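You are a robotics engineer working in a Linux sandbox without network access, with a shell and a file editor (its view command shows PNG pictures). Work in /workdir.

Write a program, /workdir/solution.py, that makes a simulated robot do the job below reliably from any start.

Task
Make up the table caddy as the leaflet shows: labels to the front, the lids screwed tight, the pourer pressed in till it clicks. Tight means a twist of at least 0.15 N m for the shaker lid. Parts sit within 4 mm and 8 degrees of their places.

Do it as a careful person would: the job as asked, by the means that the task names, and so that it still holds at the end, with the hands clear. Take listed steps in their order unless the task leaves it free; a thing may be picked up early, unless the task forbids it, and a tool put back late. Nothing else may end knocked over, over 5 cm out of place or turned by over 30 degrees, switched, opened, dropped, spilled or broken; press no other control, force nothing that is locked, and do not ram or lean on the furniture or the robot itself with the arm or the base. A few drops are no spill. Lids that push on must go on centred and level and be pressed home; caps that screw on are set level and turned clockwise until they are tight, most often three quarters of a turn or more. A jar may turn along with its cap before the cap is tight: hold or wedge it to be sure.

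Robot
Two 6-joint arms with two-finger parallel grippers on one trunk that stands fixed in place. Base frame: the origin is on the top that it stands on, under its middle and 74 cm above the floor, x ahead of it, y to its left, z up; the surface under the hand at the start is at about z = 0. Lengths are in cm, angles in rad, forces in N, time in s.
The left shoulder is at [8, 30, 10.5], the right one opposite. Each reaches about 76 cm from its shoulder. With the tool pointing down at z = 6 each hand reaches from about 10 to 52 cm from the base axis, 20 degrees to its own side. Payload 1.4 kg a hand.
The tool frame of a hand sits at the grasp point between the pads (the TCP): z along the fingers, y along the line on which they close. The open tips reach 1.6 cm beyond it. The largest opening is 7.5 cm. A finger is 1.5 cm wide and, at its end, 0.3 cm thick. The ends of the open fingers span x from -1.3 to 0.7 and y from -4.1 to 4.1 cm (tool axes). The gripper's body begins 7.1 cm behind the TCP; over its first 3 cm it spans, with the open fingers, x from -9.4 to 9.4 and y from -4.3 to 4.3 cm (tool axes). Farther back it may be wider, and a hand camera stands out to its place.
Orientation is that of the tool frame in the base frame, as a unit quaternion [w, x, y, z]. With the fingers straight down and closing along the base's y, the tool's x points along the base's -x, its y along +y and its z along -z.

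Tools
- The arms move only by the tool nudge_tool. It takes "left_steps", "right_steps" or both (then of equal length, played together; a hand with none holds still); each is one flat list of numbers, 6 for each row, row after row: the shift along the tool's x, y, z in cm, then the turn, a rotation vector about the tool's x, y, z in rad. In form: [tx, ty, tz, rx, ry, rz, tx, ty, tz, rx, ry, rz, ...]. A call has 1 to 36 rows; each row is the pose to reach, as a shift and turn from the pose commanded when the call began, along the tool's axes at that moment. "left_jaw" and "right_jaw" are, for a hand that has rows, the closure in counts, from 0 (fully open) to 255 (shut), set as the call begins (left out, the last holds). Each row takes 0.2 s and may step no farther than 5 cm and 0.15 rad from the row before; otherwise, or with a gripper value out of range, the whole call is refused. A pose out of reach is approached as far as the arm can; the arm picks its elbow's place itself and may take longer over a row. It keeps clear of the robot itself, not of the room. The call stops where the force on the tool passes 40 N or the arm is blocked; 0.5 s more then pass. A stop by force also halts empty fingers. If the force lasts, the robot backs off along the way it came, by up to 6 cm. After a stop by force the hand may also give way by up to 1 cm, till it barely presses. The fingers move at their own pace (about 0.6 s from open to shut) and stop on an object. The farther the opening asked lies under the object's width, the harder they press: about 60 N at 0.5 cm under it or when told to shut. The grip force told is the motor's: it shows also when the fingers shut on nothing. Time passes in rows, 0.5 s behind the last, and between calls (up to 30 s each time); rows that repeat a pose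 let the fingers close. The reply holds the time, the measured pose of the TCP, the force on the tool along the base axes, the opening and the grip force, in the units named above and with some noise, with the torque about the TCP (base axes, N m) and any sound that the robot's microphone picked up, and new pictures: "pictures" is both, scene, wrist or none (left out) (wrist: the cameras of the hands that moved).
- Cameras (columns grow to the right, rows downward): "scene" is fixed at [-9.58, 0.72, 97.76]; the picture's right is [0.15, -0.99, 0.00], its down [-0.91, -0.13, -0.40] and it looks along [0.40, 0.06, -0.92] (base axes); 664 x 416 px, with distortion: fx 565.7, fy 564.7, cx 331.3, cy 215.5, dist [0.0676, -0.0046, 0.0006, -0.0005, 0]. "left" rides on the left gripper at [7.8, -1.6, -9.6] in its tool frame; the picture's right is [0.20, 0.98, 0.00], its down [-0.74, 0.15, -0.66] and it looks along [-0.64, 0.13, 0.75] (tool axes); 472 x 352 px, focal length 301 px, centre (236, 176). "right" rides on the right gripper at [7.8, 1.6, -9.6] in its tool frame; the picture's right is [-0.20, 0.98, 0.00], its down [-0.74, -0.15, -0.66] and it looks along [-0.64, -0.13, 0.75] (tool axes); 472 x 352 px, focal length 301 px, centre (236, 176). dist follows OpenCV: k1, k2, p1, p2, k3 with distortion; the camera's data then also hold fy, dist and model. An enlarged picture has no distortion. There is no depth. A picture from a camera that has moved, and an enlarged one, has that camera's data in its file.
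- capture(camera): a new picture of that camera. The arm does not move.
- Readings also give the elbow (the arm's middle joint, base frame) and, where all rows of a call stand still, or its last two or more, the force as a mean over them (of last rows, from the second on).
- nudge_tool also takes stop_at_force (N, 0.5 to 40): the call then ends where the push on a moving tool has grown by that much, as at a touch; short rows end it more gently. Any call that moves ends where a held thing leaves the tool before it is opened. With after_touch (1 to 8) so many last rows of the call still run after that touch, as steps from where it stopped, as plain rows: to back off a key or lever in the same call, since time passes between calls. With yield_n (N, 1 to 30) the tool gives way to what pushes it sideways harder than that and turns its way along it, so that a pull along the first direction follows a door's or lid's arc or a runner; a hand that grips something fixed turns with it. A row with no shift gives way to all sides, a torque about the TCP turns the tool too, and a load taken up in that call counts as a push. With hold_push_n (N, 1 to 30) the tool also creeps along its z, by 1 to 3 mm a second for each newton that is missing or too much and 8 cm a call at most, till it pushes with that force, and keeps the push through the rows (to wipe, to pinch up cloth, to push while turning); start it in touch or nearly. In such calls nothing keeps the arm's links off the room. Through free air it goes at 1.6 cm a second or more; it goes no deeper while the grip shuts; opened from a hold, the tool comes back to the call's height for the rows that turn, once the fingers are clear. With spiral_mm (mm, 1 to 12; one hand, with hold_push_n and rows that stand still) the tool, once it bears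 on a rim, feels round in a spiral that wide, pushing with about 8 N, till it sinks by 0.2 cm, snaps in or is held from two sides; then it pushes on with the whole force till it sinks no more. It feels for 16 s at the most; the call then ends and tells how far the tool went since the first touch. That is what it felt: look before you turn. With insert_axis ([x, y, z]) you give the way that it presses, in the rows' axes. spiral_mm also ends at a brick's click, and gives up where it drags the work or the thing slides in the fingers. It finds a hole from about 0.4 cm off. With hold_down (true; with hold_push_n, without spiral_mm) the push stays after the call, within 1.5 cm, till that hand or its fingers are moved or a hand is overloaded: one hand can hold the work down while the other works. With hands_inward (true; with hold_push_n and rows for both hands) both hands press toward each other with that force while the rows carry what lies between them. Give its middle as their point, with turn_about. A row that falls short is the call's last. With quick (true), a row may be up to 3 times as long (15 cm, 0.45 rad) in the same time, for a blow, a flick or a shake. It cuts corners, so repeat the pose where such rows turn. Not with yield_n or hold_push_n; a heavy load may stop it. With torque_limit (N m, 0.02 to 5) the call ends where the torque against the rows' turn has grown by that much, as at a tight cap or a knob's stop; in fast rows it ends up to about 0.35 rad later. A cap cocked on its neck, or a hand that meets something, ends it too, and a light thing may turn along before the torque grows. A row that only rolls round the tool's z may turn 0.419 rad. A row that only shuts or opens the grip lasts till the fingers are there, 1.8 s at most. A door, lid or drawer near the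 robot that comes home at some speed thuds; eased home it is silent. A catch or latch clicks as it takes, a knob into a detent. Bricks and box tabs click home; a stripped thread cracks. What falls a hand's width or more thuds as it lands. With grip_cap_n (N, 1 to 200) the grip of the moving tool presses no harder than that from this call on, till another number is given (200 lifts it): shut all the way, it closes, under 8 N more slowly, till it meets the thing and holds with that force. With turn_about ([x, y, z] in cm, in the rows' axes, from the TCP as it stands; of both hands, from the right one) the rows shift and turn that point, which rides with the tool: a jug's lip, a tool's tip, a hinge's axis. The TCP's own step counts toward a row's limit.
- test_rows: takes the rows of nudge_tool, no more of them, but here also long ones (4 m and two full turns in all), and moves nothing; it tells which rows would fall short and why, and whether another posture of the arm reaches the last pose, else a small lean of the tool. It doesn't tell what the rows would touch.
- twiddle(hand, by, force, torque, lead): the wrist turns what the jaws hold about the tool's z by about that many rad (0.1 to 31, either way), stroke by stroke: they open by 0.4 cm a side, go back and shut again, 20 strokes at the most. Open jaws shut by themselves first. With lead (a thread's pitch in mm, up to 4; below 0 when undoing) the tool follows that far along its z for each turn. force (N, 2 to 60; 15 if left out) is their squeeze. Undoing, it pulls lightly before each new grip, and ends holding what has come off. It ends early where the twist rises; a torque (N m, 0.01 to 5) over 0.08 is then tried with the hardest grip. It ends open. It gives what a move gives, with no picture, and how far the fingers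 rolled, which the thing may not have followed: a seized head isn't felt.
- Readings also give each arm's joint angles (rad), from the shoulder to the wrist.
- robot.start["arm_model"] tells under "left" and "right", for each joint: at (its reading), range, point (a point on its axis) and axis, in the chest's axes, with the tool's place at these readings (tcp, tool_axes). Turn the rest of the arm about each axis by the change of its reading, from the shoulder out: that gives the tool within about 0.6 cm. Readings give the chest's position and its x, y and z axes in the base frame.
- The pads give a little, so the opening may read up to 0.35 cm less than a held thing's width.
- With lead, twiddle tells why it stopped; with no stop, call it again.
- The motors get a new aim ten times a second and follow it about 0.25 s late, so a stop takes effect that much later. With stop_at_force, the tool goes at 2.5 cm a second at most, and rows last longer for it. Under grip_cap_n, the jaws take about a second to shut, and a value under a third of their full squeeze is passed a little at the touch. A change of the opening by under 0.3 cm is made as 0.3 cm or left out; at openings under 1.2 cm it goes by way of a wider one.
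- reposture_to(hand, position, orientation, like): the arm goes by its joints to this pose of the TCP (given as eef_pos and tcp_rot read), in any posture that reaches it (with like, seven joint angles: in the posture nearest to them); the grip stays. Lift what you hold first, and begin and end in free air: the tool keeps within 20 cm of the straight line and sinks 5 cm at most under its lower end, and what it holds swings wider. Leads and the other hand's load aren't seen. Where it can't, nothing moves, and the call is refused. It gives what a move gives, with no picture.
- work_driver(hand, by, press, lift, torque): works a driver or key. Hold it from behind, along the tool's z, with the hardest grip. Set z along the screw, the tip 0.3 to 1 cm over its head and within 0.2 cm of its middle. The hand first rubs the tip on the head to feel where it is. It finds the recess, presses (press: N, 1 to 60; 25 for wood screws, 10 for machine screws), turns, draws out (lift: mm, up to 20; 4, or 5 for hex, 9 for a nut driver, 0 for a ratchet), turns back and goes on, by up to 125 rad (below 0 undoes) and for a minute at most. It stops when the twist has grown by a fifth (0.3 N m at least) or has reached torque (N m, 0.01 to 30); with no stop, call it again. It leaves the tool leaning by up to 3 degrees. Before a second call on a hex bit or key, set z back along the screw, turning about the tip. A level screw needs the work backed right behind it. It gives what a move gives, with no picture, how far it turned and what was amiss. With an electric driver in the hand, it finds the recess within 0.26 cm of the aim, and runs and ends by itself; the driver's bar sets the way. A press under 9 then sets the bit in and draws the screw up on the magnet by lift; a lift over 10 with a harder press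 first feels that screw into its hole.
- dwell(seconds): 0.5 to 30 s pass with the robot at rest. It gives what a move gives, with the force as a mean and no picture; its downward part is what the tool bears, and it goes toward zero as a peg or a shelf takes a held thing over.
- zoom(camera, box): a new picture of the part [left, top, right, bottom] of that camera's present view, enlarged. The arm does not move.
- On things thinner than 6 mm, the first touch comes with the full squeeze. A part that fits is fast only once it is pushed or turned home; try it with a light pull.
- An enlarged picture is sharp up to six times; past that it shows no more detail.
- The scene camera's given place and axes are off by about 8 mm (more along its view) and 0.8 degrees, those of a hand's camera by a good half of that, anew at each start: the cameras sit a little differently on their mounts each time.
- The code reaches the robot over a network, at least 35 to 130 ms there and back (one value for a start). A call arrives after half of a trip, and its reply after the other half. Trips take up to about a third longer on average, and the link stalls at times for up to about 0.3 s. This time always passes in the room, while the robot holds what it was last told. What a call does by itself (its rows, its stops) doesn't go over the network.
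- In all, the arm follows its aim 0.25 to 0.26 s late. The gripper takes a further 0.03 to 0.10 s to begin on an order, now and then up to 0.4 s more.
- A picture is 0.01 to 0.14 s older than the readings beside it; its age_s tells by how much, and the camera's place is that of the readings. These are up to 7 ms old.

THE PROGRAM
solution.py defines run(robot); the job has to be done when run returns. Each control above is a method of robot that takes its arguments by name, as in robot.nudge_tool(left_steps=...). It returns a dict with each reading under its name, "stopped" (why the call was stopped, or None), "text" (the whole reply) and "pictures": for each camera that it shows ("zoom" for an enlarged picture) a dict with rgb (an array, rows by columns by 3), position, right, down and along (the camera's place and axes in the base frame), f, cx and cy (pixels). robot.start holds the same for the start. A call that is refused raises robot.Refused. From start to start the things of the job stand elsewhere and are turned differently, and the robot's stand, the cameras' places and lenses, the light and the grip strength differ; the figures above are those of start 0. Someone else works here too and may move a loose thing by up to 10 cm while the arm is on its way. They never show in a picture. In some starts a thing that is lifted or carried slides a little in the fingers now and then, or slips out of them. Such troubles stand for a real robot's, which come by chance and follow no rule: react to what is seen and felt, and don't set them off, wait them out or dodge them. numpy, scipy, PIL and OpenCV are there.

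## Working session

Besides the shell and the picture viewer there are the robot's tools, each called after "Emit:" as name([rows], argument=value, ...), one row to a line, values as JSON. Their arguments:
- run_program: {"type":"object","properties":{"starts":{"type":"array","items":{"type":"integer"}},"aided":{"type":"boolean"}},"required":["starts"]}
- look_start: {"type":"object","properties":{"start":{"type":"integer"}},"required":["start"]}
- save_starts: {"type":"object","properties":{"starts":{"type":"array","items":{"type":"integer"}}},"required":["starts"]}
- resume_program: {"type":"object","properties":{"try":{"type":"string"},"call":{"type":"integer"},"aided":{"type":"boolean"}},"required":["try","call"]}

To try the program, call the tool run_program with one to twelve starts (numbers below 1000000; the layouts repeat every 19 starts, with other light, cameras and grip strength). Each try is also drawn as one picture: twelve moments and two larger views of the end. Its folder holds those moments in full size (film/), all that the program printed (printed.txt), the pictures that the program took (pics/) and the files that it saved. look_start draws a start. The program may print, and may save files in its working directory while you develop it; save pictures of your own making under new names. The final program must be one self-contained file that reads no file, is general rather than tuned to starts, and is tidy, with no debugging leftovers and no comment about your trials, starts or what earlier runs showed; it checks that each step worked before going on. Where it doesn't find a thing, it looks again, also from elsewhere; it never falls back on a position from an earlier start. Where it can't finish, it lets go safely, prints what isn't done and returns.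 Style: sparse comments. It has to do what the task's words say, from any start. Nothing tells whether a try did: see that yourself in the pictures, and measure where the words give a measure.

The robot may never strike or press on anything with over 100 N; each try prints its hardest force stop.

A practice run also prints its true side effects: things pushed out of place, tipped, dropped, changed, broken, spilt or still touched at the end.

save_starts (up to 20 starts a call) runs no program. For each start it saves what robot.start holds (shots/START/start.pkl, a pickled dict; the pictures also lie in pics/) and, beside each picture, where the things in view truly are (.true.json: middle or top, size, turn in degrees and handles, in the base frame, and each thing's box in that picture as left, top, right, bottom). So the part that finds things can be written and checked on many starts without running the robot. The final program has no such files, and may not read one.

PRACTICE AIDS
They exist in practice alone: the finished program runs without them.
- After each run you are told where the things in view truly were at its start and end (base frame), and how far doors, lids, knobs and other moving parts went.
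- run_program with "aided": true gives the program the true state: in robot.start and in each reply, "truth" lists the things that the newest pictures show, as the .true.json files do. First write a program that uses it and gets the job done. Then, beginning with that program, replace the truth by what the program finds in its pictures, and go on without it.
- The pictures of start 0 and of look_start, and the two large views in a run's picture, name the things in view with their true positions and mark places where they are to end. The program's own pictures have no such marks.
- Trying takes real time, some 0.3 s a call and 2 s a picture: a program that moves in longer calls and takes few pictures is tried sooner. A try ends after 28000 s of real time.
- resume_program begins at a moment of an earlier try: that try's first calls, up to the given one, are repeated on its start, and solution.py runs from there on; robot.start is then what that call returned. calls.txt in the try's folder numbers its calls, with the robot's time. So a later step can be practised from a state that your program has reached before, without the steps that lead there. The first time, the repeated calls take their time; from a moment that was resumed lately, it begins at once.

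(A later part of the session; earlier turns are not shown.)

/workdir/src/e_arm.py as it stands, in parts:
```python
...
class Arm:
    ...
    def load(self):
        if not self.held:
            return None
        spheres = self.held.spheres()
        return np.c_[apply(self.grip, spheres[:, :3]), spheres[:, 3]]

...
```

```bash
cd /workdir && cat src/b_vision.py
```

```text
from a_geom import *  # BUILD
from scipy.spatial import ConvexHull


# ---------------------------------------------------------------- shapes

def loft(rings, n=32):
    """Corners of a body with rounded-square sections, each given as (height, half width[, corner radius])."""
    a = (np.arange(n) + 0.5) * 2 * np.pi / n
    way = np.c_[np.cos(a), np.sin(a)]
    out = []
    for z, half, *corner in rings:
        r = corner[0] if corner else half
        out.append(np.c_[np.sign(way) * (half - r) + way * r, np.full(n, z)])
    return np.concatenate(out)


def block(lo, hi):
    return grid(*zip(lo, hi))


def faces_of(corners):
    return np.unique(ConvexHull(corners).equations.round(5), axis=0)


def hidden(P, eye, faces, slack=0.03):
    """Whether a convex body lies between the points and the eye."""
    depth = P @ faces[:, :3].T + faces[:, 3] + slack
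    rate = (eye - P) @ faces[:, :3].T
    t = -depth / np.where(np.abs(rate) < 1e-9, 1e-9, rate)
    enter = np.where(rate <= -1e-9, t, 0.0).max(1)
    leave = np.where(rate > -1e-9, t, 1.0).min(1)
    return np.maximum(enter, 0) < np.minimum(leave, 1)


class Shape:
    """The edges that a thing shows in a picture, as sample points, and the convex bodies that hide them."""

    def __init__(self, step):
        self.step, self.bodies = step, []
        self.P, self.D, self.N = np.zeros((0, 3)), np.zeros((0, 3)), np.zeros((0, 2, 3))
        self.crease, self.weight = np.zeros(0, bool), np.zeros(0)

    def edge(self, a, b, normals, crease, weight):
        a, b = np.asarray(a, float), np.asarray(b, float)
        n = max(1, round(norm(b - a) / self.step))
        self.P = np.r_[self.P, a + np.outer((np.arange(n) + 0.5) / n, b - a)]
        self.D = np.r_[self.D, np.tile(unit(b - a), (n, 1))]
        self.N = np.r_[self.N, np.tile(normals, (n, 1, 1))]
        self.crease = np.r_[self.crease, [crease] * n]
        self.weight = np.r_[self.weight, [weight * min(1.0, norm(b - a) / self.step)] * n]

    def line(self, points, closed=True, facing=(0, 0, 0), weight=1.0):
        points = list(points)
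        for a, b in zip(points, points[1:] + points[:closed]):
            self.edge(a, b, np.array([facing, facing], float), True, weight)
        return self

    def body(self, corners, opaque=True, weight=1.0, crease=0.5):
        hull = ConvexHull(corners)
        for i, others in enumerate(hull.neighbors):
            for k, j in enumerate(others):
                normals = hull.equations[[i, j], :3]
                bend = np.arccos(min(1.0, normals[0] @ normals[1]))
                if i < j and bend > 0.01:
                    self.edge(*corners[np.delete(hull.simplices[i], k)], normals, bend > crease, weight)
        return self.screen(corners) if opaque else self

    def screen(self, corners):
        self.bodies.append(faces_of(corners))
        return self

    def facing(self, eye):
        front = ((eye[..., None, :] - self.P)[..., None, :] * self.N).sum(-1) >= 0
        return np.where(self.crease, front.any(-1), front[..., 0] != front[..., 1])

    def seen(self, eye):
        index = np.flatnonzero(self.facing(eye))
        for faces in self.bodies:
            index = index[~hidden(self.P[index], eye, faces)]
        return index


# ---------------------------------------------------------------- pictures

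class Shot:
    """A picture, the pose of its camera, and what is known to stand in its way."""

    def __init__(self, picture, T):
        self.rgb, self.T = np.asarray(picture["rgb"]), T
        self.f, self.c = float(picture["f"]), np.array([picture["cx"], picture["cy"]]) - 0.5
        self.size = np.array(self.rgb.shape[1::-1])
        self.smooth = cv2.GaussianBlur(self.rgb.astype(np.float32), (0, 0), 0.7)
        self.covered = np.zeros(self.rgb.shape[:2], np.uint8)
        self.screens, self.cache = [], {}

    @property
    def eye(self):
        return self.T[:3, 3]

    def pixels(self, Q):
        return Q[..., :2] / np.maximum(Q[..., 2:], 0.5) * self.f + self.c

    def project(self, P):
        return self.pixels(apply(inv(self.T), P))

    def rays(self, uv):
        return unit(np.c_[(uv - self.c) / self.f, np.ones(len(uv))] @ self.T[:3, :3].T)

    def at(self, image, uv):
        i = np.clip(np.rint(uv), 0, self.size - 1).astype(int)
        return image[i[..., 1], i[..., 0]]

    def sample(self, image, uv):
        uv = uv.astype(np.float32)
        return cv2.remap(image, uv[..., 0], uv[..., 1], cv2.INTER_LINEAR, borderMode=cv2.BORDER_REPLICATE)

    def open_at(self, uv):
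        return ((uv > 2) & (uv < self.size - 3)).all(-1) & (self.at(self.covered, uv) == 0)

    def cover(self, corners, grow):
        """Marks the outline of a convex body, given in the camera's frame, as hidden."""
        corners = corners[corners[:, 2] > 0.5]
        hull = cv2.convexHull(np.clip(self.pixels(corners), -9000, 9000).astype(np.int32))
        cv2.fillConvexPoly(self.covered, hull, 1)
        cv2.polylines(self.covered, [hull], True, 1, max(1, int(2 * grow * self.f)))

    def clear(self, P, but=None):
        free = np.ones(len(P), bool)
        for owner, T, faces in self.screens:
            if owner is not but:
                free &= ~hidden(apply(inv(T), P), apply(inv(T), self.eye), faces, 0.0)
        return free

    def edge_maps(self, blur):
        """For twelve directions, how clearly an edge runs across them near each pixel."""
        if "edges" not in self.cache:
            image = np.log(self.smooth + 20)
            gx, gy = cv2.Sobel(image, -1, 1, 0) / 8, cv2.Sobel(image, -1, 0, 1) / 8
            xx, xy, yy = (gx * gx).sum(2), (gx * gy).sum(2), (gy * gy).sum(2)
            maps = []
            for c, s in zip(np.cos(np.arange(12) * np.pi / 12).tolist(), np.sin(np.arange(12) * np.pi / 12).tolist()):
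                energy = np.maximum(c * c * xx + 2 * c * s * xy + s * s * yy, 0)
                maps.append(np.sqrt(energy) / (np.sqrt(energy) + 0.04) * (energy / (xx + yy + 1e-9)) ** 3)
            self.cache["edges"] = maps
        if blur not in self.cache:
            disc = cv2.getStructuringElement(cv2.MORPH_ELLIPSE, (2 * blur + 1,) * 2)
            maps = np.array([cv2.GaussianBlur(cv2.dilate(m, disc), (0, 0), blur) for m in self.cache["edges"]])
            self.cache[blur] = ((maps - 0.8 * maps.mean(0)) * (self.covered == 0)).astype(np.float16)
        return self.cache[blur]

    def edges_across(self, uv, normal, reach):
        """Offsets and strengths of the edges met along each normal."""
        steps = np.arange(-reach - 1, reach + 1.01, 0.5)
        line = uv[:, None] + normal[:, None] * steps[:, None]
        along = (normal[:, ::-1] * (-1, 1))[:, None]
        profile = sum(self.sample(self.smooth, line + k * along) for k in (-2, -1, 0, 1, 2)) / 5
        slope = norm(profile[:, 2:] - profile[:, :-2], axis=2)
        a, b, c = slope[:, :-2], slope[:, 1:-1], slope[:, 2:]
        peak = (b >= a) & (b > c)
        contrast = peak * b / (profile[:, 2:-2].mean(2) + 20)
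        return steps[2:-2] + peak * 0.25 * (a - c) / np.minimum(a - 2 * b + c, -1e-9), contrast / (contrast + 0.04)


def image_normals(Q, D):
    t = unit(D[..., :2] * Q[..., 2:] - Q[..., :2] * D[..., 2:])
    return t[..., ::-1] * (-1, 1)


def edge_scores(shape, poses, shot, blur, most=120):
    """For many poses at once: the summed agreement with the picture's edges, and the amount in view."""
    maps, M = shot.edge_maps(blur), inv(shot.T) @ poses
    eyes = inv(M)[:, :3, 3]
    index = shape.seen(eyes.mean(0)) if eyes.std(0).max() < 6 else np.flatnonzero(shape.crease)
    total = shape.weight[index].sum()
    index = index[::len(index) // most + 1]
    weight = shape.weight[index] * total / max(shape.weight[index].sum(), 1e-9)
    score, amount = [], []
    for part in np.array_split(M, len(M) // 2000 + 1):
        Q = apply(part, shape.P[index])
        uv, n = shot.pixels(Q), image_normals(Q, shape.D[index] @ np.swapaxes(part[:, :3, :3], 1, 2))
        w = shot.open_at(uv) * (Q[..., 2] > 1) * weight
        i = np.clip(np.rint(uv), 0, shot.size - 1).astype(int)
        way = np.rint(np.arctan2(n[..., 1], n[..., 0]) * 12 / np.pi).astype(int) % 12
        score.append((maps[way, i[..., 1], i[..., 0]] * w).sum(1))
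        amount.append(w.sum(1))
    return np.concatenate(score), np.concatenate(amount)


@dataclass
class Fit:
    T: np.ndarray
    score: float = 0.0
    amount: float = 0.0
    info: np.ndarray = field(default_factory=lambda: np.zeros((6, 6)))
    colour: float = 0.0

    @property
    def support(self):
        return self.score / max(self.amount, 1e-9)


def stiffness(*sigmas):
    return np.diag(1.0 / np.square(sigmas))


def fit_edges(shape, T, shots, prior, widths=(4, 3, 2, 1.4, 1, 0.8), play=0.0, anchor=None, owner=None):
    """Draws a shape's pose onto the edges in the shots.

    prior is the information that holds it to the anchor pose. Each shot may be off sideways by about play,
    and in scale to match.
    """
    anchor, play = T if anchor is None else anchor, max(play, 1e-4)
    size = 6 + 3 * len(shots)
    slips, result = np.zeros(size - 6), Fit(T)
    hold = np.zeros((size, size))
    hold[:6, :6] = prior
    hold[6:, 6:] = stiffness(*np.ravel([[play * s.f / norm(s.eye - T[:3, 3])] * 2 + [play / 4] for s in shots]))
    for width in widths:
        rows = []
        for k, shot in enumerate(shots):
            M = inv(shot.T) @ T
            index = shape.seen(inv(M)[:3, 3])
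            Q = apply(M, shape.P[index])
            spread = shot.pixels(Q) - shot.pixels(apply(M, shape.P.mean(0)))
            uv = shot.pixels(Q) + slips[3 * k:3 * k + 2] + slips[3 * k + 2] * spread
            keep = shot.open_at(uv) & (Q[:, 2] > 1) & shot.clear(apply(T, shape.P[index]), owner)
            if keep.sum() < 4:
                continue
            index, Q, uv = index[keep], Q[keep], uv[keep]
            n = image_normals(Q, shape.D[index] @ M[:3, :3].T)
            g = (shot.f / Q[:, 2:] * np.c_[n, -(n * Q[:, :2]).sum(1) / Q[:, 2]]) @ M[:3, :3]
            J = np.zeros((len(n), size))
            J[:, :6] = np.c_[g, np.cross(shape.P[index], g)]
            J[:, 6 + 3 * k:9 + 3 * k] = np.c_[n, (n * spread[keep]).sum(1)]
            rows.append((J, *shot.edges_across(uv, n, int(3 * width) + 1), shape.weight[index]))
        if not rows:
            return Fit(T)
        J, offset, strength, weight = (np.concatenate(part) for part in zip(*rows))
        away, x = np.r_[untwist(inv(anchor) @ T), slips], np.zeros(size)
        for _ in range(4):
            w = strength * np.exp(-0.5 * ((offset - (J @ x)[:, None]) / width) ** 2)
            best = w.argmax(1)[:, None]
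            w, miss = np.take_along_axis(w, best, 1)[:, 0], np.take_along_axis(offset, best, 1)[:, 0]
            H = J.T @ (J * (weight * w * w)[:, None]) / width ** 2
            x = np.linalg.solve(H + hold, J.T @ (weight * w * w * miss) / width ** 2 - hold @ away)
        T, slips = T @ twist(x[:6]), slips + x[6:]
        result = Fit(T, float(weight @ w), float(weight.sum()), H[:6, :6])
    return result


def sweep(shape, T, shot, reach):
    """Poses of the shape, near T, that suit a shot whose camera may point wrongly by up to reach (rad)."""
    centre = apply(inv(shot.T) @ T, shape.P.mean(0))
    aim = twist(np.r_[0, 0, 0, unit(np.cross(UP, centre)) * np.arccos(unit(centre)[2])])
    poses, step = T[None], 5 / shot.f
    for blur, turns, rolls, depths in ((3, np.arange(-reach, reach + step, step), (-0.07, 0, 0.07), (0,)),
                                       (1, np.arange(-3, 4) * 0.4 * step, (-0.03, 0, 0.03), (-1, 0, 1))):
        moves = shot.T @ aim @ twist(grid([0], [0], depths, turns, turns, rolls)) @ inv(shot.T @ aim)
        picked = []
        for start in poses:
            tried = moves @ start
            picked += list(tried[distinct(tried[:, :3, 3], edge_scores(shape, tried, shot, blur)[0], 1.0,
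                                          4 if len(poses) == 1 else 1)])
        poses = np.array(picked)
    return poses


def distinct(points, scores, gap, count):
    """Indices of the best-scoring points that lie at least gap apart."""
    scores, out = np.array(scores, float), []
    while len(out) < count and np.isfinite(scores).any():
        out.append(int(np.nanargmax(scores)))
        scores[norm(points - points[out[-1]], axis=1) < gap] = -np.inf
    return out
```

```bash
cd /workdir; ls runs dev; cat runs/013_start4/lines.txt | cut -c1-190
```

```text
dev:
build.py
c1.py
c10.py
c2.py
c3.py
c4.py
c5.py
c6.py
c7.py
c8.py
c9.py
common.py
data.py
exp1_body.py
exp2.py
exp2_body.py
fake.py
gather.py
harness.py
joints.py
kin.py
kin2.py
lag.py
lay.py
ls.py
m1.py
m2.py
m3.py
m4.py
mont.py
moved.py
ov.py
p1.py
p10.py
p2.py
p3.py
p4.py
p5.py
p6.py
p7.py
p8.py
p9.py
pl.py
see.py
show.py
t1.py
t2.py
t3.py
t4.py
t5.py
t6.py
t7.py
trk.py
x1.py
x2.py
x3.py
x4.py
xlib.py

runs:
002_start1
003_start14
004_start0
004_start4
005_start14
006_start13
006_start18
007_start0
007_start1
007_start10
007_start11
007_start12
007_start15
007_start17
007_start3
007_start5
007_start6
007_start7
007_start9
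008_start4
009_start4
010_start4
011_start11
011_start18
012_start12
012_start13
012_start15
012_start7
013_start4
73    measure cheese 1 0.77 0.62 150 0.82 #2 cheese d[-0.03  0.02  0.  ] t0/0 y-1
73    marks [nan nan nan 0.2]
75    measure cheese 2 0.77 0.64 298 0.65 #3 cheese d[0.01 0.08 0.  ] t0/0 y-1
75    marks [ nan 0.79 0.17 0.2 ]
75  leg cheese d[0.01 0.08 0.  ] t0/0 y-1 faced left tilt 0 w4.6 cost 2.9 final
78    pregrasp 0.80 0.71 143 [ 0.09 -0.01  0.04] #4 cheese d[0.09 0.05 0.04] t0/0 y-0 faced
85    shut F [0.3, 0.0, -0.9] Mz 0.07 op 4.56 err [-0.1   0.04  0.06] 0.4
87    hold 0.70 0.62 105 [ 0.01  0.03 -0.02  0.06 -0.37 -0.03] #5 cheese d[0.03 0.08 0.06] t1/1 y-0 faced
90    hold 0.89 0.91 105 [-0.04 -0.01  0.04  0.48  0.63 -0.13] #6 cheese d[ 0.01 -0.17  0.19] t0/1 y0 faced
90    caddy 0.58 96 [-0.   -0.07  0.05  0.13 -0.22  0.19] #7 caddy d[ 0.05 -0.17 -0.17] t0/0 y0
90    poise F [1.4, -0.1, -2.4] Mz -0.05 op 4.56 err [ 0.04  0.27 -0.45] 0.6
95    hold 0.90 0.94 105 [ 0.    0.   -0.    0.06 -0.02  0.01] #8 cheese d[ 0.06 -0.24  0.17] t1/2 y0 faced
95    caddy 0.58 97 [ 0.03 -0.05  0.08  0.17 -0.11  0.2 ] #9 caddy d[ 0.08 -0.15 -0.15] t0/0 y0
95    poise F [-0.5, 0.9, -1.0] Mz -0.02 op 4.56 err [-0.08 -0.14  0.09] 0.4
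105    over F [-0.3, -0.3, -1.8] Mz -0.02 op 4.56 err [ 0.05 -0.01 -0.  ] 0.1
106    feed F [2.1, -0.8, -0.7] Mz -0.02 op 4.56 err [ 0.09 -0.03  0.21] 0.4
107    feed F [-1.7, 0.4, -2.8] Mz 0.03 op 4.56 err [-0.07  0.07  0.  ] 0.3
108    feed F [1.7, -1.1, -0.8] Mz -0.01 op 4.56 err [0.06 0.03 0.08] 0.1
111    floor F [0.2, 0.7, 3.8] Mz -0.04 op 4.56 err [ 0.01 -0.06  0.11] 0.3
115    measure cheese 1 0.74 0.63 125 0.70 #10 cheese d[0.08 0.02 0.  ] t0/0 y0
115    marks [0.8 nan nan nan]
117    measure cheese 2 0.77 0.62 241 0.75 #11 cheese d[ 0.02 -0.08  0.  ] t0/0 y0 faced
119    measure chilli 1 0.78 0.64 141 0.83 #12 chilli d[-0.12 -0.11  0.  ] t0/0 y1
119    marks [ nan  nan 0.22  nan]
121    measure chilli 2 0.81 0.67 292 0.70 #13 chilli d[-0.05 -0.06  0.  ] t0/0 y1
121    marks [ nan 0.28 0.19  nan]
123    measure chilli 3 0.82 0.65 432 0.75 #14 chilli d[-0.05 -0.06  0.  ] t0/0 y1
123    marks [ nan 0.28 0.19 0.87]
123  leg chilli d[-0.05 -0.06  0.  ] t0/0 y1 faced left tilt 0 w4.6 cost 1.4 final
126    pregrasp 0.81 0.76 149 [ 0.09 -0.09  0.1 ] #15 chilli d[ 0.03 -0.15  0.1 ] t0/0 y0 faced
131    shut F [0.3, 1.3, 1.8] Mz -0.03 op 4.56 err [ 0.01  0.   -0.05] 0.2
133    hold 0.80 0.68 104 [-0.    0.04 -0.1  -0.68  0.08  0.25] #16 chilli d[ 0.01 -0.17  0.17] t1/1 y0 faced
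136    hold 0.79 0.71 103 [ 0.01 -0.02 -0.01 -0.13  0.03 -0.02] #17 chilli d[-0.03 -0.13  0.1 ] t1/1 y0 faced
136    caddy 0.72 244 [-0.04 -0.07  0.05  0.04 -0.23  0.03] #18 caddy d[ 0.01 -0.16 -0.17] t0/0 y0
136    poise F [-1.5, 1.2, -1.6] Mz -0.01 op 4.56 err [-0.11  0.13 -0.33] 1.2
141    hold 0.77 0.71 104 [ 0.    0.   -0.01  0.08 -0.   -0.11] #19 chilli d[-0.09 -0.08  0.17] t0/1 y0 faced
141    caddy 0.71 248 [-0.09  0.05  0.06  0.1  -0.07  0.11] #20 caddy d[-0.03 -0.05 -0.17] t0/0 y0
141    poise F [-3.7, 0.5, -2.2] Mz 0.02 op 4.56 err [ 0.06 -0.1   0.19] 0.5
149    over F [0.3, -0.3, -1.6] Mz -0.01 op 4.56 err [ 0.01 -0.01  0.03] 0.0
150    feed F [-0.1, -0.2, -2.3] Mz 0.02 op 4.56 err [ 0.04 -0.06 -0.06] 0.2
151    feed F [1.8, -1.0, -0.8] Mz 0.03 op 4.56 err [ 0.02 -0.   -0.14] 0.0
152    feed F [-0.3, -0.4, -1.4] Mz -0.01 op 4.56 err [-0.05  0.02  0.02] 0.1
155    floor F [0.6, 0.4, 2.7] Mz -0.05 op 4.56 err [-0.02  0.01  0.12] 0.2
159    measure chilli 1 0.76 0.63 123 0.77 #21 chilli d[-0.2  -0.01  0.  ] t0/0 y-0
159    marks [0.87  nan  nan  nan]
162    measure chilli 2 0.78 0.62 236 0.79 #22 chilli d[-0.16 -0.11  0.  ] t0/0 y0 faced
164    measure oregano 1 0.77 0.60 151 0.88 #23 oregano d[ 0.06 -0.17  0.  ] t0/0 y2
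164    marks [0.25  nan  nan  nan]
166    measure oregano 2 0.78 0.63 301 0.75 #24 oregano d[ 0.06 -0.01  0.  ] t0/0 y1
166    marks [0.26  nan 0.16 0.07]
168    measure oregano 3 0.79 0.63 450 0.74 #25 oregano d[ 0.05 -0.01  0.  ] t0/0 y0
168    marks [0.25 0.84 0.16 0.07]
168  leg oregano d[ 0.05 -0.01  0.  ] t0/0 y0 faced right tilt -30 w4.6 cost 8.4 [19.   6.9  0. ]
171    pregrasp 0.78 0.90 144 [0.09 0.07 0.04] #26 oregano d[0.17 0.03 0.04] t1/0 y0 faced
177    shut F [-0.9, -0.9, -0.2] Mz 0.01 op 4.56 err [-0.02  0.01 -0.02] 0.2
179    hold 0.75 0.93 83 [0.17 0.08 0.32 0.22 1.51 0.16] #27 BAD oregano d[ 0.35  0.08 -0.23] t3/1 y-0 faced
181    hold 0.64 0.59 84 [-0.    0.01  0.01  0.16 -0.87  0.05] #28 oregano d[-0.   -0.04 -0.13] t0/1 y-0 faced
181    poise F [-0.3, 0.1, -2.0] Mz -0.04 op 4.56 err [ 0.26 -0.26 -0.09] 0.7
186    hold 0.65 0.56 84 [ 0.    0.   -0.    0.12  0.04  0.05] #29 oregano d[ 0.01  0.01 -0.06] t1/1 y-0 faced
186    poise F [1.0, 2.4, 0.0] Mz 0.0 op 4.56 err [0.07 0.07 0.12] 0.2
188    down F [-1.0, -2.9, 1.4] Mz 0.0 op 4.56 err [ 0.02 -0.1  -0.03] 0.5
193    measure oregano 1 0.70 0.65 149 0.42 #30 oregano d[ 0.05 -0.07  0.  ] t0/0 y-0 faced
196    measure oregano 2 0.77 0.65 299 0.62 #31 BAD oregano d[ 0.08 -0.16  0.  ] t0/0 y-180 faced
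196  leg oregano d[ 0.08 -0.16  0.  ] t0/0 y0 faced left tilt -15 w4.6 cost 1.1 final
200    pregrasp 0.65 0.23 143 [0.06 0.09 0.15] #32 oregano d[ 0.14 -0.12  0.15] t1/0 y1 faced
```

View /workdir/start0/pics/000_scene.png

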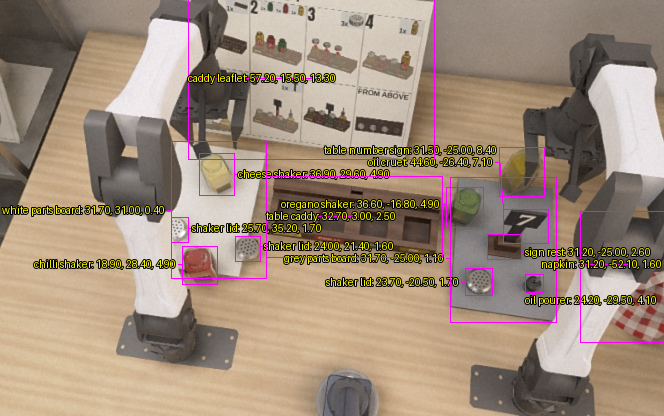

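```bash
cd /workdir && ls runs/010_start4 runs/013_start4; cat dev/x3.py | head -70; tail -60 runs/010_start4/printed.txt | cut -c1-200
```

```text
runs/010_start4:
calls.txt
film
film.png
log.pkl
pics
printed.txt
solution.py

runs/013_start4:
calls.txt
film
film.png
lines.txt
log.pkl
pics
printed.txt
shots.pkl
solution.py
def run(robot):
    b=Bench(robot); b.wake(); first=list(b.shots); T0=[(t.name,t.T) for t in b.room.things]
    print('; '.join(versus(t) for t in b.room.things))
    try:
        for t in list(b.room.things):
            if t.kind.rests: b.inspect(t); print(versus(t))
    finally: pickle.dump(dict(shots=[strip(s) for s in first],close=[(n,strip(s)) for n,s in b.closeups],truth=ROBOT.truth,first=T0,things=[(t.name,t.T) for t in b.room.things]),open('see.pkl','wb'))
    held off [-0.11 -0.    0.  ]
hover | stop None F [1.0, -1.1, -1.1] M [0.0, 0.01, 0.01] op 4.56 54.0 err [-0.07 -0.02 -0.31  0.48 -0.12 -0.8 ] []
   settle 10 | stop None F [1.4, -1.4, -2.1] M [0.01, 0.0, -0.01] op 4.56 54.0 err [-0.   -0.01  0.01 -0.04 -0.08  0.15] []
    truth cheese shaker [31.2, 19.6, 8.3] -90.0 1 [4.2, 12.5]
insert | stop stopped in row 10 (left hand): the force on the tool changed by as much as was asked; the commanded pose now lies on the row's line, as far along as the tool got F [-1.1, -0.3, 0.7] M [0
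    truth cheese shaker [31.3, 19.7, 5.2] -90.0 1 [1.0, 9.3]
open | stop None F [-0.4, 0.0, 0.2] M [-0.03, 0.0, 0.0] op 5.95 0.0 err [ 0.07 -0.03  0.11 -0.21 -0.23  0.27] []
    truth cheese shaker [31.3, 19.6, 5.1] -90.0 0 [1.0, 9.2]
pre | stop None F [0.9, 0.1, 0.1] M [0.0, -0.03, -0.02] op 6.77 0.0 err [ 0.05  0.09  0.13  0.35 -0.64  0.59] []
down | stop None F [-0.5, -0.4, -0.4] M [-0.01, -0.01, 0.0] op 6.77 0.0 err [-0.    0.12  0.25  0.47 -0.68  0.27] []
   settle 1 | stop None F [0.0, -0.6, -0.2] M [0.03, 0.01, -0.02] op 6.77 0.2 err [-0.03 -0.01 -0.02 -0.14 -0.17  0.12] []
shut | stop None F [-0.1, -0.5, 0.6] M [0.02, 0.02, 0.0] op 4.28 54.1 err [ 0.03 -0.02 -0.04 -0.15  0.23  0.  ] []
lift | stop None F [0.1, 0.5, -0.6] M [-0.03, -0.02, -0.04] op 4.28 54.1  []
    truth shaker lid [26.0, 30.0, 5.6] 26.0 0 [4.7, 6.6]
    held off [0.02 0.06 0.03]
   settle 10 | stop None F [0.6, 0.6, 0.2] M [0.02, 0.04, 0.02] op 4.28 54.2 err [-0.05  0.02 -0.04  0.09 -0.01 -0.06] []
    truth shaker lid [31.1, 19.6, 10.8] 12.0 0 [9.8, 11.7]
set | stop None F [1.3, 1.9, 8.1] M [0.06, 0.19, -0.02] op 4.28 54.1 err [ 0.11  0.   -0.09  0.18 -0.06  0.12] []
    truth shaker lid [31.3, 19.6, 9.6] 12.0 0 [8.6, 10.5]
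turn 1.39 z 10.35 [0.3, 0.5, 3.2] [0.14, 0.06, 0.06] [31.2, 19.6, 9.5] -22.0 1 None
turn 0.83 z 10.32 [-1.5, -0.1, 2.4] [0.02, 0.05, 0.06] [31.2, 19.6, 9.5] -56.0 1 None
turn 0.30 z 10.29 [-1.5, 1.6, 2.2] [-0.02, 0.03, 0.03] [31.1, 19.6, 9.5] -91.0 1 None
turn -0.22 z 10.28 [2.6, -1.4, 4.6] [0.03, 0.1, 0.07] [31.1, 19.6, 9.5] -125.0 1 None
turn -0.75 z 10.23 [0.4, -1.1, 1.3] [0.0, 0.09, 0.06] [31.2, 19.6, 9.4] -159.0 1 None
turn -1.31 z 10.21 [0.4, -2.0, 5.2] [0.02, 0.16, 0.05] [31.2, 19.7, 9.4] 166.0 1 None
    truth cheese shaker [31.2, 19.7, 5.1] -93.0 1 [1.0, 9.3]
open | stop None F [0.1, 0.0, -0.4] M [-0.02, -0.01, -0.02] op 5.78 0.1  []
shut | stop None F [-0.2, 0.0, 0.1] M [-0.02, -0.03, -0.02] op 4.28 54.0  []
turn 1.39 z 10.14 [1.2, 0.3, 3.8] [0.05, 0.09, 0.03] [31.3, 19.6, 9.4] 132.0 1 None
turn 0.83 z 10.12 [-0.1, -0.4, 1.4] [-0.04, 0.05, 0.07] [31.2, 19.6, 9.4] 98.0 1 None
turn 0.30 z 10.10 [1.0, 0.8, 3.3] [-0.1, 0.11, 0.04] [31.1, 19.6, 9.3] 64.0 1 None
turn -0.22 z 10.07 [0.7, -1.6, 2.7] [-0.09, 0.03, 0.07] [31.1, 19.7, 9.3] 29.0 2 None
turn -0.74 z 10.05 [0.5, -1.8, 3.1] [-0.01, 0.06, 0.02] [31.1, 19.7, 9.3] -5.0 2 None
turn -1.30 z 10.01 [0.3, -1.4, 5.1] [-0.05, 0.11, 0.03] [31.1, 19.8, 9.3] -40.0 2 None
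    truth cheese shaker [31.2, 19.7, 5.2] -94.0 2 [1.0, 9.3]
open | stop None F [-0.8, -0.2, -0.3] M [-0.01, 0.01, 0.0] op 5.78 0.1  []
shut | stop None F [0.5, 0.0, 0.2] M [0.0, -0.04, -0.01] op 4.25 54.2  []
turn 1.39 z 9.92 [1.4, -0.3, 3.7] [-0.03, 0.08, 0.08] [31.2, 19.7, 9.2] -73.0 1 None
turn 0.83 z 9.90 [-0.8, 2.1, 3.5] [-0.03, 0.02, 0.05] [31.2, 19.7, 9.2] -107.0 1 None
turn 0.30 z 9.87 [-0.7, -0.6, 2.2] [-0.05, 0.09, 0.05] [31.2, 19.7, 9.2] -142.0 1 None
turn -0.22 z 9.85 [-1.5, -0.6, 2.5] [-0.09, 0.05, 0.06] [31.1, 19.7, 9.1] -176.0 1 None
turn -0.75 z 9.85 [-1.3, -0.5, 2.1] [-0.01, 0.05, 0.07] [31.2, 19.7, 9.1] 150.0 1 None
turn -1.31 z 9.84 [0.8, -1.5, 5.3] [0.0, 0.16, 0.08] [31.2, 19.8, 9.1] 115.0 1 None
    truth cheese shaker [31.2, 19.7, 5.2] -94.0 1 [1.0, 9.3]
open | stop None F [-0.5, -0.2, 0.0] M [-0.04, -0.01, 0.01] op 5.85 0.0  []
shut | stop None F [0.1, 0.2, 0.3] M [0.01, -0.04, 0.0] op 4.22 53.5  []
turn 1.39 z 9.80 [-0.2, 1.4, 4.2] [-0.01, 0.06, 0.05] [31.3, 19.7, 9.0] 82.0 0 None
turn 0.83 z 9.75 [-0.2, 0.5, 3.8] [0.01, 0.02, 0.05] [31.2, 19.7, 9.0] 48.0 1 None
turn 0.32 z 9.72 [2.3, 0.9, 4.4] [-0.14, 0.17, 0.27] [31.2, 19.7, 9.0] 15.0 1 None
turn 0.15 z 9.72 [1.0, -0.5, -0.7] [-0.02, 0.0, -0.01] [31.1, 19.4, 9.0] 3.0 1 stopped in row 4 (left hand): the torque grew by the amount asked; the commanded pose is now the measured one
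elbow: [-0.6, -21.6, 33.69]
left joints allow a turn about the tool's z of: [2.269, -1.92]
chest position: [-0.01, 0.0, 10.49]
chest axes: [[1.0, 0.0, 0.0], [0.0, 1.0, 0.0], [0.0, 0.0, 1.0]]
stopped in row 4 (left hand): the torque grew by the amount asked; the commanded pose is now the measured one
    truth cheese shaker [31.2, 19.4, 5.1] -99.0 1 [1.0, 9.2]
open | stop None F [0.6, 0.0, 0.0] M [0.0, 0.0, -0.04] op 5.81 0.1  []
    truth shaker lid [31.2, 19.4, 8.9] 3.0 0 [8.0, 9.9]
    truth cheese shaker [31.2, 19.4, 5.1] -99.0 0 [1.0, 9.2]
calls 199 cpu 13
```

```bash
cd /workdir && python - <<'E'
import pickle
L=pickle.load(open('runs/010_start4/log.pkl','rb'))
print(len(L))
r=L[-1][2]
print(r['text'][:1500])
for t in r.get('truth') or []: print(t)
L=pickle.load(open('runs/013_start4/log.pkl','rb'))
for t in L[0][2].get('truth'): print(t)
E
cat runs/010_start4/*.txt | grep -i -v nudge | tail -30 | cut -c1-400
```

```text
199
taken
{'name': 'cheese shaker', 'centre': [31.2, 19.4, 5.1], 'size': [4.6, 4.6, 8.2], 'yaw': -99.0, 'tilt': 0, 'foot_top_z': [1.0, 9.2]}
{'name': 'chilli shaker', 'centre': [34.8, 38.8, 4.9], 'size': [4.6, 4.6, 8.2], 'yaw': 16.0, 'tilt': 0, 'foot_top_z': [0.8, 9.0]}
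{'name': 'oregano shaker', 'centre': [36.4, -26.6, 4.9], 'size': [4.6, 4.6, 8.2], 'yaw': 52.0, 'tilt': 0, 'foot_top_z': [0.8, 9.0]}
{'name': 'oil cruet', 'centre': [27.9, -13.6, 7.1], 'size': [4.6, 4.6, 12.6], 'yaw': 173.0, 'tilt': 0, 'foot_top_z': [0.8, 13.4]}
{'name': 'table number sign', 'centre': [28.7, -20.9, 8.4], 'size': [5.6, 0.5, 14.2], 'yaw': -94.0, 'tilt': 0, 'foot_top_z': [1.3, 15.5]}
{'name': 'shaker lid', 'centre': [31.2, 19.4, 8.9], 'size': [4.4, 4.4, 1.8], 'yaw': 3.0, 'tilt': 0, 'foot_top_z': [8.0, 9.9]}
{'name': 'shaker lid', 'centre': [25.7, 40.2, 1.7], 'size': [4.4, 4.4, 1.8], 'yaw': -90.0, 'tilt': 0, 'foot_top_z': [0.8, 2.7]}
{'name': 'shaker lid', 'centre': [19.8, -17.3, 1.7], 'size': [4.4, 4.4, 1.8], 'yaw': -165.0, 'tilt': 0, 'foot_top_z': [0.8, 2.7]}
{'name': 'oil pourer', 'centre': [21.5, -24.9, 4.1], 'size': [2.5, 2.5, 6.4], 'yaw': -94.0, 'tilt': 0, 'foot_top_z': [0.9, 7.3]}
{'name': 'table caddy', 'centre': [31.0, 7.7, 2.5], 'size': [31.0, 10.0, 5.0], 'yaw': -98.0, 'tilt': 0, 'foot_top_z': [0.0, 5.0]}
{'name': 'white parts board', 'centre': [31.7, 36.0, 0.4], 'size': [18.0, 26.0, 0.8], 'yaw': -90.0, 'tilt': 0, 'foot_top_z': [0.0, 0.8]}
{'name': 'caddy leaflet', 'centre': [55.9, 3.1, 13.3], 'size': [42.0, 19.3, 26.5], 'yaw': -86.0, 'tilt': 0, 'foot_top_z': [0.0, 26.5]}
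{'name': 'napkin', 'centre': [31.2, -47.1, 1.6], 'corners': [[19.9, -47.9, 0.5], [34.9, -57.4, 1.3], [41.0, -34.5, 0.1], [24.4, -34.2, 1.3]], 'top_z': 5.5, 'own_corners': [[35.2, -50.3, 0.1], [30.0, -56.2, 1.6], [20.8, -44.1, 0.1], [41.0, -34.5, 0.1]], 'lies_open': 0.34}
{'name': 'sign rest', 'centre': [28.8, -20.8, 2.6], 'size': [6.0, 4.0, 3.5], 'yaw': -94.0, 'tilt': 0, 'foot_top_z': [0.8, 4.3]}
{'name': 'grey parts board', 'centre': [29.3, -20.9, 1.1], 'size': [18.0, 26.0, 2.2], 'yaw': -94.0, 'tilt': 0, 'foot_top_z': [0.0, 2.3]}
{'name': 'cheese shaker', 'centre': [41.0, 29.7, 4.9], 'size': [4.6, 4.6, 8.2], 'yaw': 96.0, 'tilt': 0, 'foot_top_z': [0.8, 9.0]}
{'name': 'chilli shaker', 'centre': [34.8, 38.8, 4.9], 'size': [4.6, 4.6, 8.2], 'yaw': 16.0, 'tilt': 0, 'foot_top_z': [0.8, 9.0]}
{'name': 'oregano shaker', 'centre': [36.4, -26.6, 4.9], 'size': [4.6, 4.6, 8.2], 'yaw': 52.0, 'tilt': 0, 'foot_top_z': [0.8, 9.0]}
{'name': 'oil cruet', 'centre': [27.9, -13.6, 7.1], 'size': [4.6, 4.6, 12.6], 'yaw': 173.0, 'tilt': 0, 'foot_top_z': [0.8, 13.4]}
{'name': 'table number sign', 'centre': [28.7, -20.9, 8.4], 'size': [5.6, 0.5, 14.2], 'yaw': -94.0, 'tilt': 0, 'foot_top_z': [1.3, 15.5]}
{'name': 'shaker lid', 'centre': [26.0, 29.9, 1.7], 'size': [4.4, 4.4, 1.8], 'yaw': 25.0, 'tilt': 0, 'foot_top_z': [0.8, 2.7]}
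{'name': 'shaker lid', 'centre': [25.7, 40.2, 1.7], 'size': [4.4, 4.4, 1.8], 'yaw': -90.0, 'tilt': 0, 'foot_top_z': [0.8, 2.7]}
{'name': 'shaker lid', 'centre': [19.8, -17.3, 1.7], 'size': [4.4, 4.4, 1.8], 'yaw': -165.0, 'tilt': 0, 'foot_top_z': [0.8, 2.7]}
{'name': 'oil pourer', 'centre': [21.5, -24.9, 4.1], 'size': [2.5, 2.5, 6.4], 'yaw': -94.0, 'tilt': 0, 'foot_top_z': [0.9, 7.3]}
{'name': 'white parts board', 'centre': [31.7, 36.0, 0.4], 'size': [18.0, 26.0, 0.8], 'yaw': -90.0, 'tilt': 0, 'foot_top_z': [0.0, 0.8]}
{'name': 'sign rest', 'centre': [28.8, -20.8, 2.6], 'size': [6.0, 4.0, 3.5], 'yaw': -94.0, 'tilt': 0, 'foot_top_z': [0.8, 4.3]}
{'name': 'grey parts board', 'centre': [29.3, -20.9, 1.1], 'size': [18.0, 26.0, 2.2], 'yaw': -94.0, 'tilt': 0, 'foot_top_z': [0.0, 2.3]}
{'name': 'napkin', 'centre': [31.2, -47.1, 1.6], 'corners': [[19.9, -47.9, 0.5], [34.9, -57.4, 1.3], [41.0, -34.5, 0.1], [24.4, -34.2, 1.3]], 'top_z': 5.5, 'own_corners': [[35.2, -50.3, 0.1], [30.0, -56.2, 1.6], [20.8, -44.1, 0.1], [41.0, -34.5, 0.1]], 'lies_open': 0.34}
{'name': 'table caddy', 'centre': [32.7, 8.0, 2.5], 'size': [31.0, 10.0, 5.0], 'yaw': -90.0, 'tilt': 0, 'foot_top_z': [0.0, 5.0]}
{'name': 'caddy leaflet', 'centre': [55.9, 3.1, 13.3], 'size': [42.0, 19.3, 26.5], 'yaw': -86.0, 'tilt': 0, 'foot_top_z': [0.0, 26.5]}
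turn 0.30 z 10.10 [1.0, 0.8, 3.3] [-0.1, 0.11, 0.04] [31.1, 19.6, 9.3] 64.0 1 None
turn -0.22 z 10.07 [0.7, -1.6, 2.7] [-0.09, 0.03, 0.07] [31.1, 19.7, 9.3] 29.0 2 None
turn -0.74 z 10.05 [0.5, -1.8, 3.1] [-0.01, 0.06, 0.02] [31.1, 19.7, 9.3] -5.0 2 None
turn -1.30 z 10.01 [0.3, -1.4, 5.1] [-0.05, 0.11, 0.03] [31.1, 19.8, 9.3] -40.0 2 None
    truth cheese shaker [31.2, 19.7, 5.2] -94.0 2 [1.0, 9.3]
open | stop None F [-0.8, -0.2, -0.3] M [-0.01, 0.01, 0.0] op 5.78 0.1  []
shut | stop None F [0.5, 0.0, 0.2] M [0.0, -0.04, -0.01] op 4.25 54.2  []
turn 1.39 z 9.92 [1.4, -0.3, 3.7] [-0.03, 0.08, 0.08] [31.2, 19.7, 9.2] -73.0 1 None
turn 0.83 z 9.90 [-0.8, 2.1, 3.5] [-0.03, 0.02, 0.05] [31.2, 19.7, 9.2] -107.0 1 None
turn 0.30 z 9.87 [-0.7, -0.6, 2.2] [-0.05, 0.09, 0.05] [31.2, 19.7, 9.2] -142.0 1 None
turn -0.22 z 9.85 [-1.5, -0.6, 2.5] [-0.09, 0.05, 0.06] [31.1, 19.7, 9.1] -176.0 1 None
turn -0.75 z 9.85 [-1.3, -0.5, 2.1] [-0.01, 0.05, 0.07] [31.2, 19.7, 9.1] 150.0 1 None
turn -1.31 z 9.84 [0.8, -1.5, 5.3] [0.0, 0.16, 0.08] [31.2, 19.8, 9.1] 115.0 1 None
    truth cheese shaker [31.2, 19.7, 5.2] -94.0 1 [1.0, 9.3]
open | stop None F [-0.5, -0.2, 0.0] M [-0.04, -0.01, 0.01] op 5.85 0.0  []
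shut | stop None F [0.1, 0.2, 0.3] M [0.01, -0.04, 0.0] op 4.22 53.5  []
turn 1.39 z 9.80 [-0.2, 1.4, 4.2] [-0.01, 0.06, 0.05] [31.3, 19.7, 9.0] 82.0 0 None
turn 0.83 z 9.75 [-0.2, 0.5, 3.8] [0.01, 0.02, 0.05] [31.2, 19.7, 9.0] 48.0 1 None
turn 0.32 z 9.72 [2.3, 0.9, 4.4] [-0.14, 0.17, 0.27] [31.2, 19.7, 9.0] 15.0 1 None
turn 0.15 z 9.72 [1.0, -0.5, -0.7] [-0.02, 0.0, -0.01] [31.1, 19.4, 9.0] 3.0 1 stopped in row 4 (left hand): the torque grew by the amount asked; the commanded pose is now the measured one
elbow: [-0.6, -21.6, 33.69]
left joints allow a turn about the tool's z of: [2.269, -1.92]
chest position: [-0.01, 0.0, 10.49]
chest axes: [[1.0, 0.0, 0.0], [0.0, 1.0, 0.0], [0.0, 0.0, 1.0]]
stopped in row 4 (left hand): the torque grew by the amount asked; the commanded pose is now the measured one
    truth cheese shaker [31.2, 19.4, 5.1] -99.0 1 [1.0, 9.2]
open | stop None F [0.6, 0.0, 0.0] M [0.0, 0.0, -0.04] op 5.81 0.1  []
    truth shaker lid [31.2, 19.4, 8.9] 3.0 0 [8.0, 9.9]
    truth cheese shaker [31.2, 19.4, 5.1] -99.0 0 [1.0, 9.2]
calls 199 cpu 13
```

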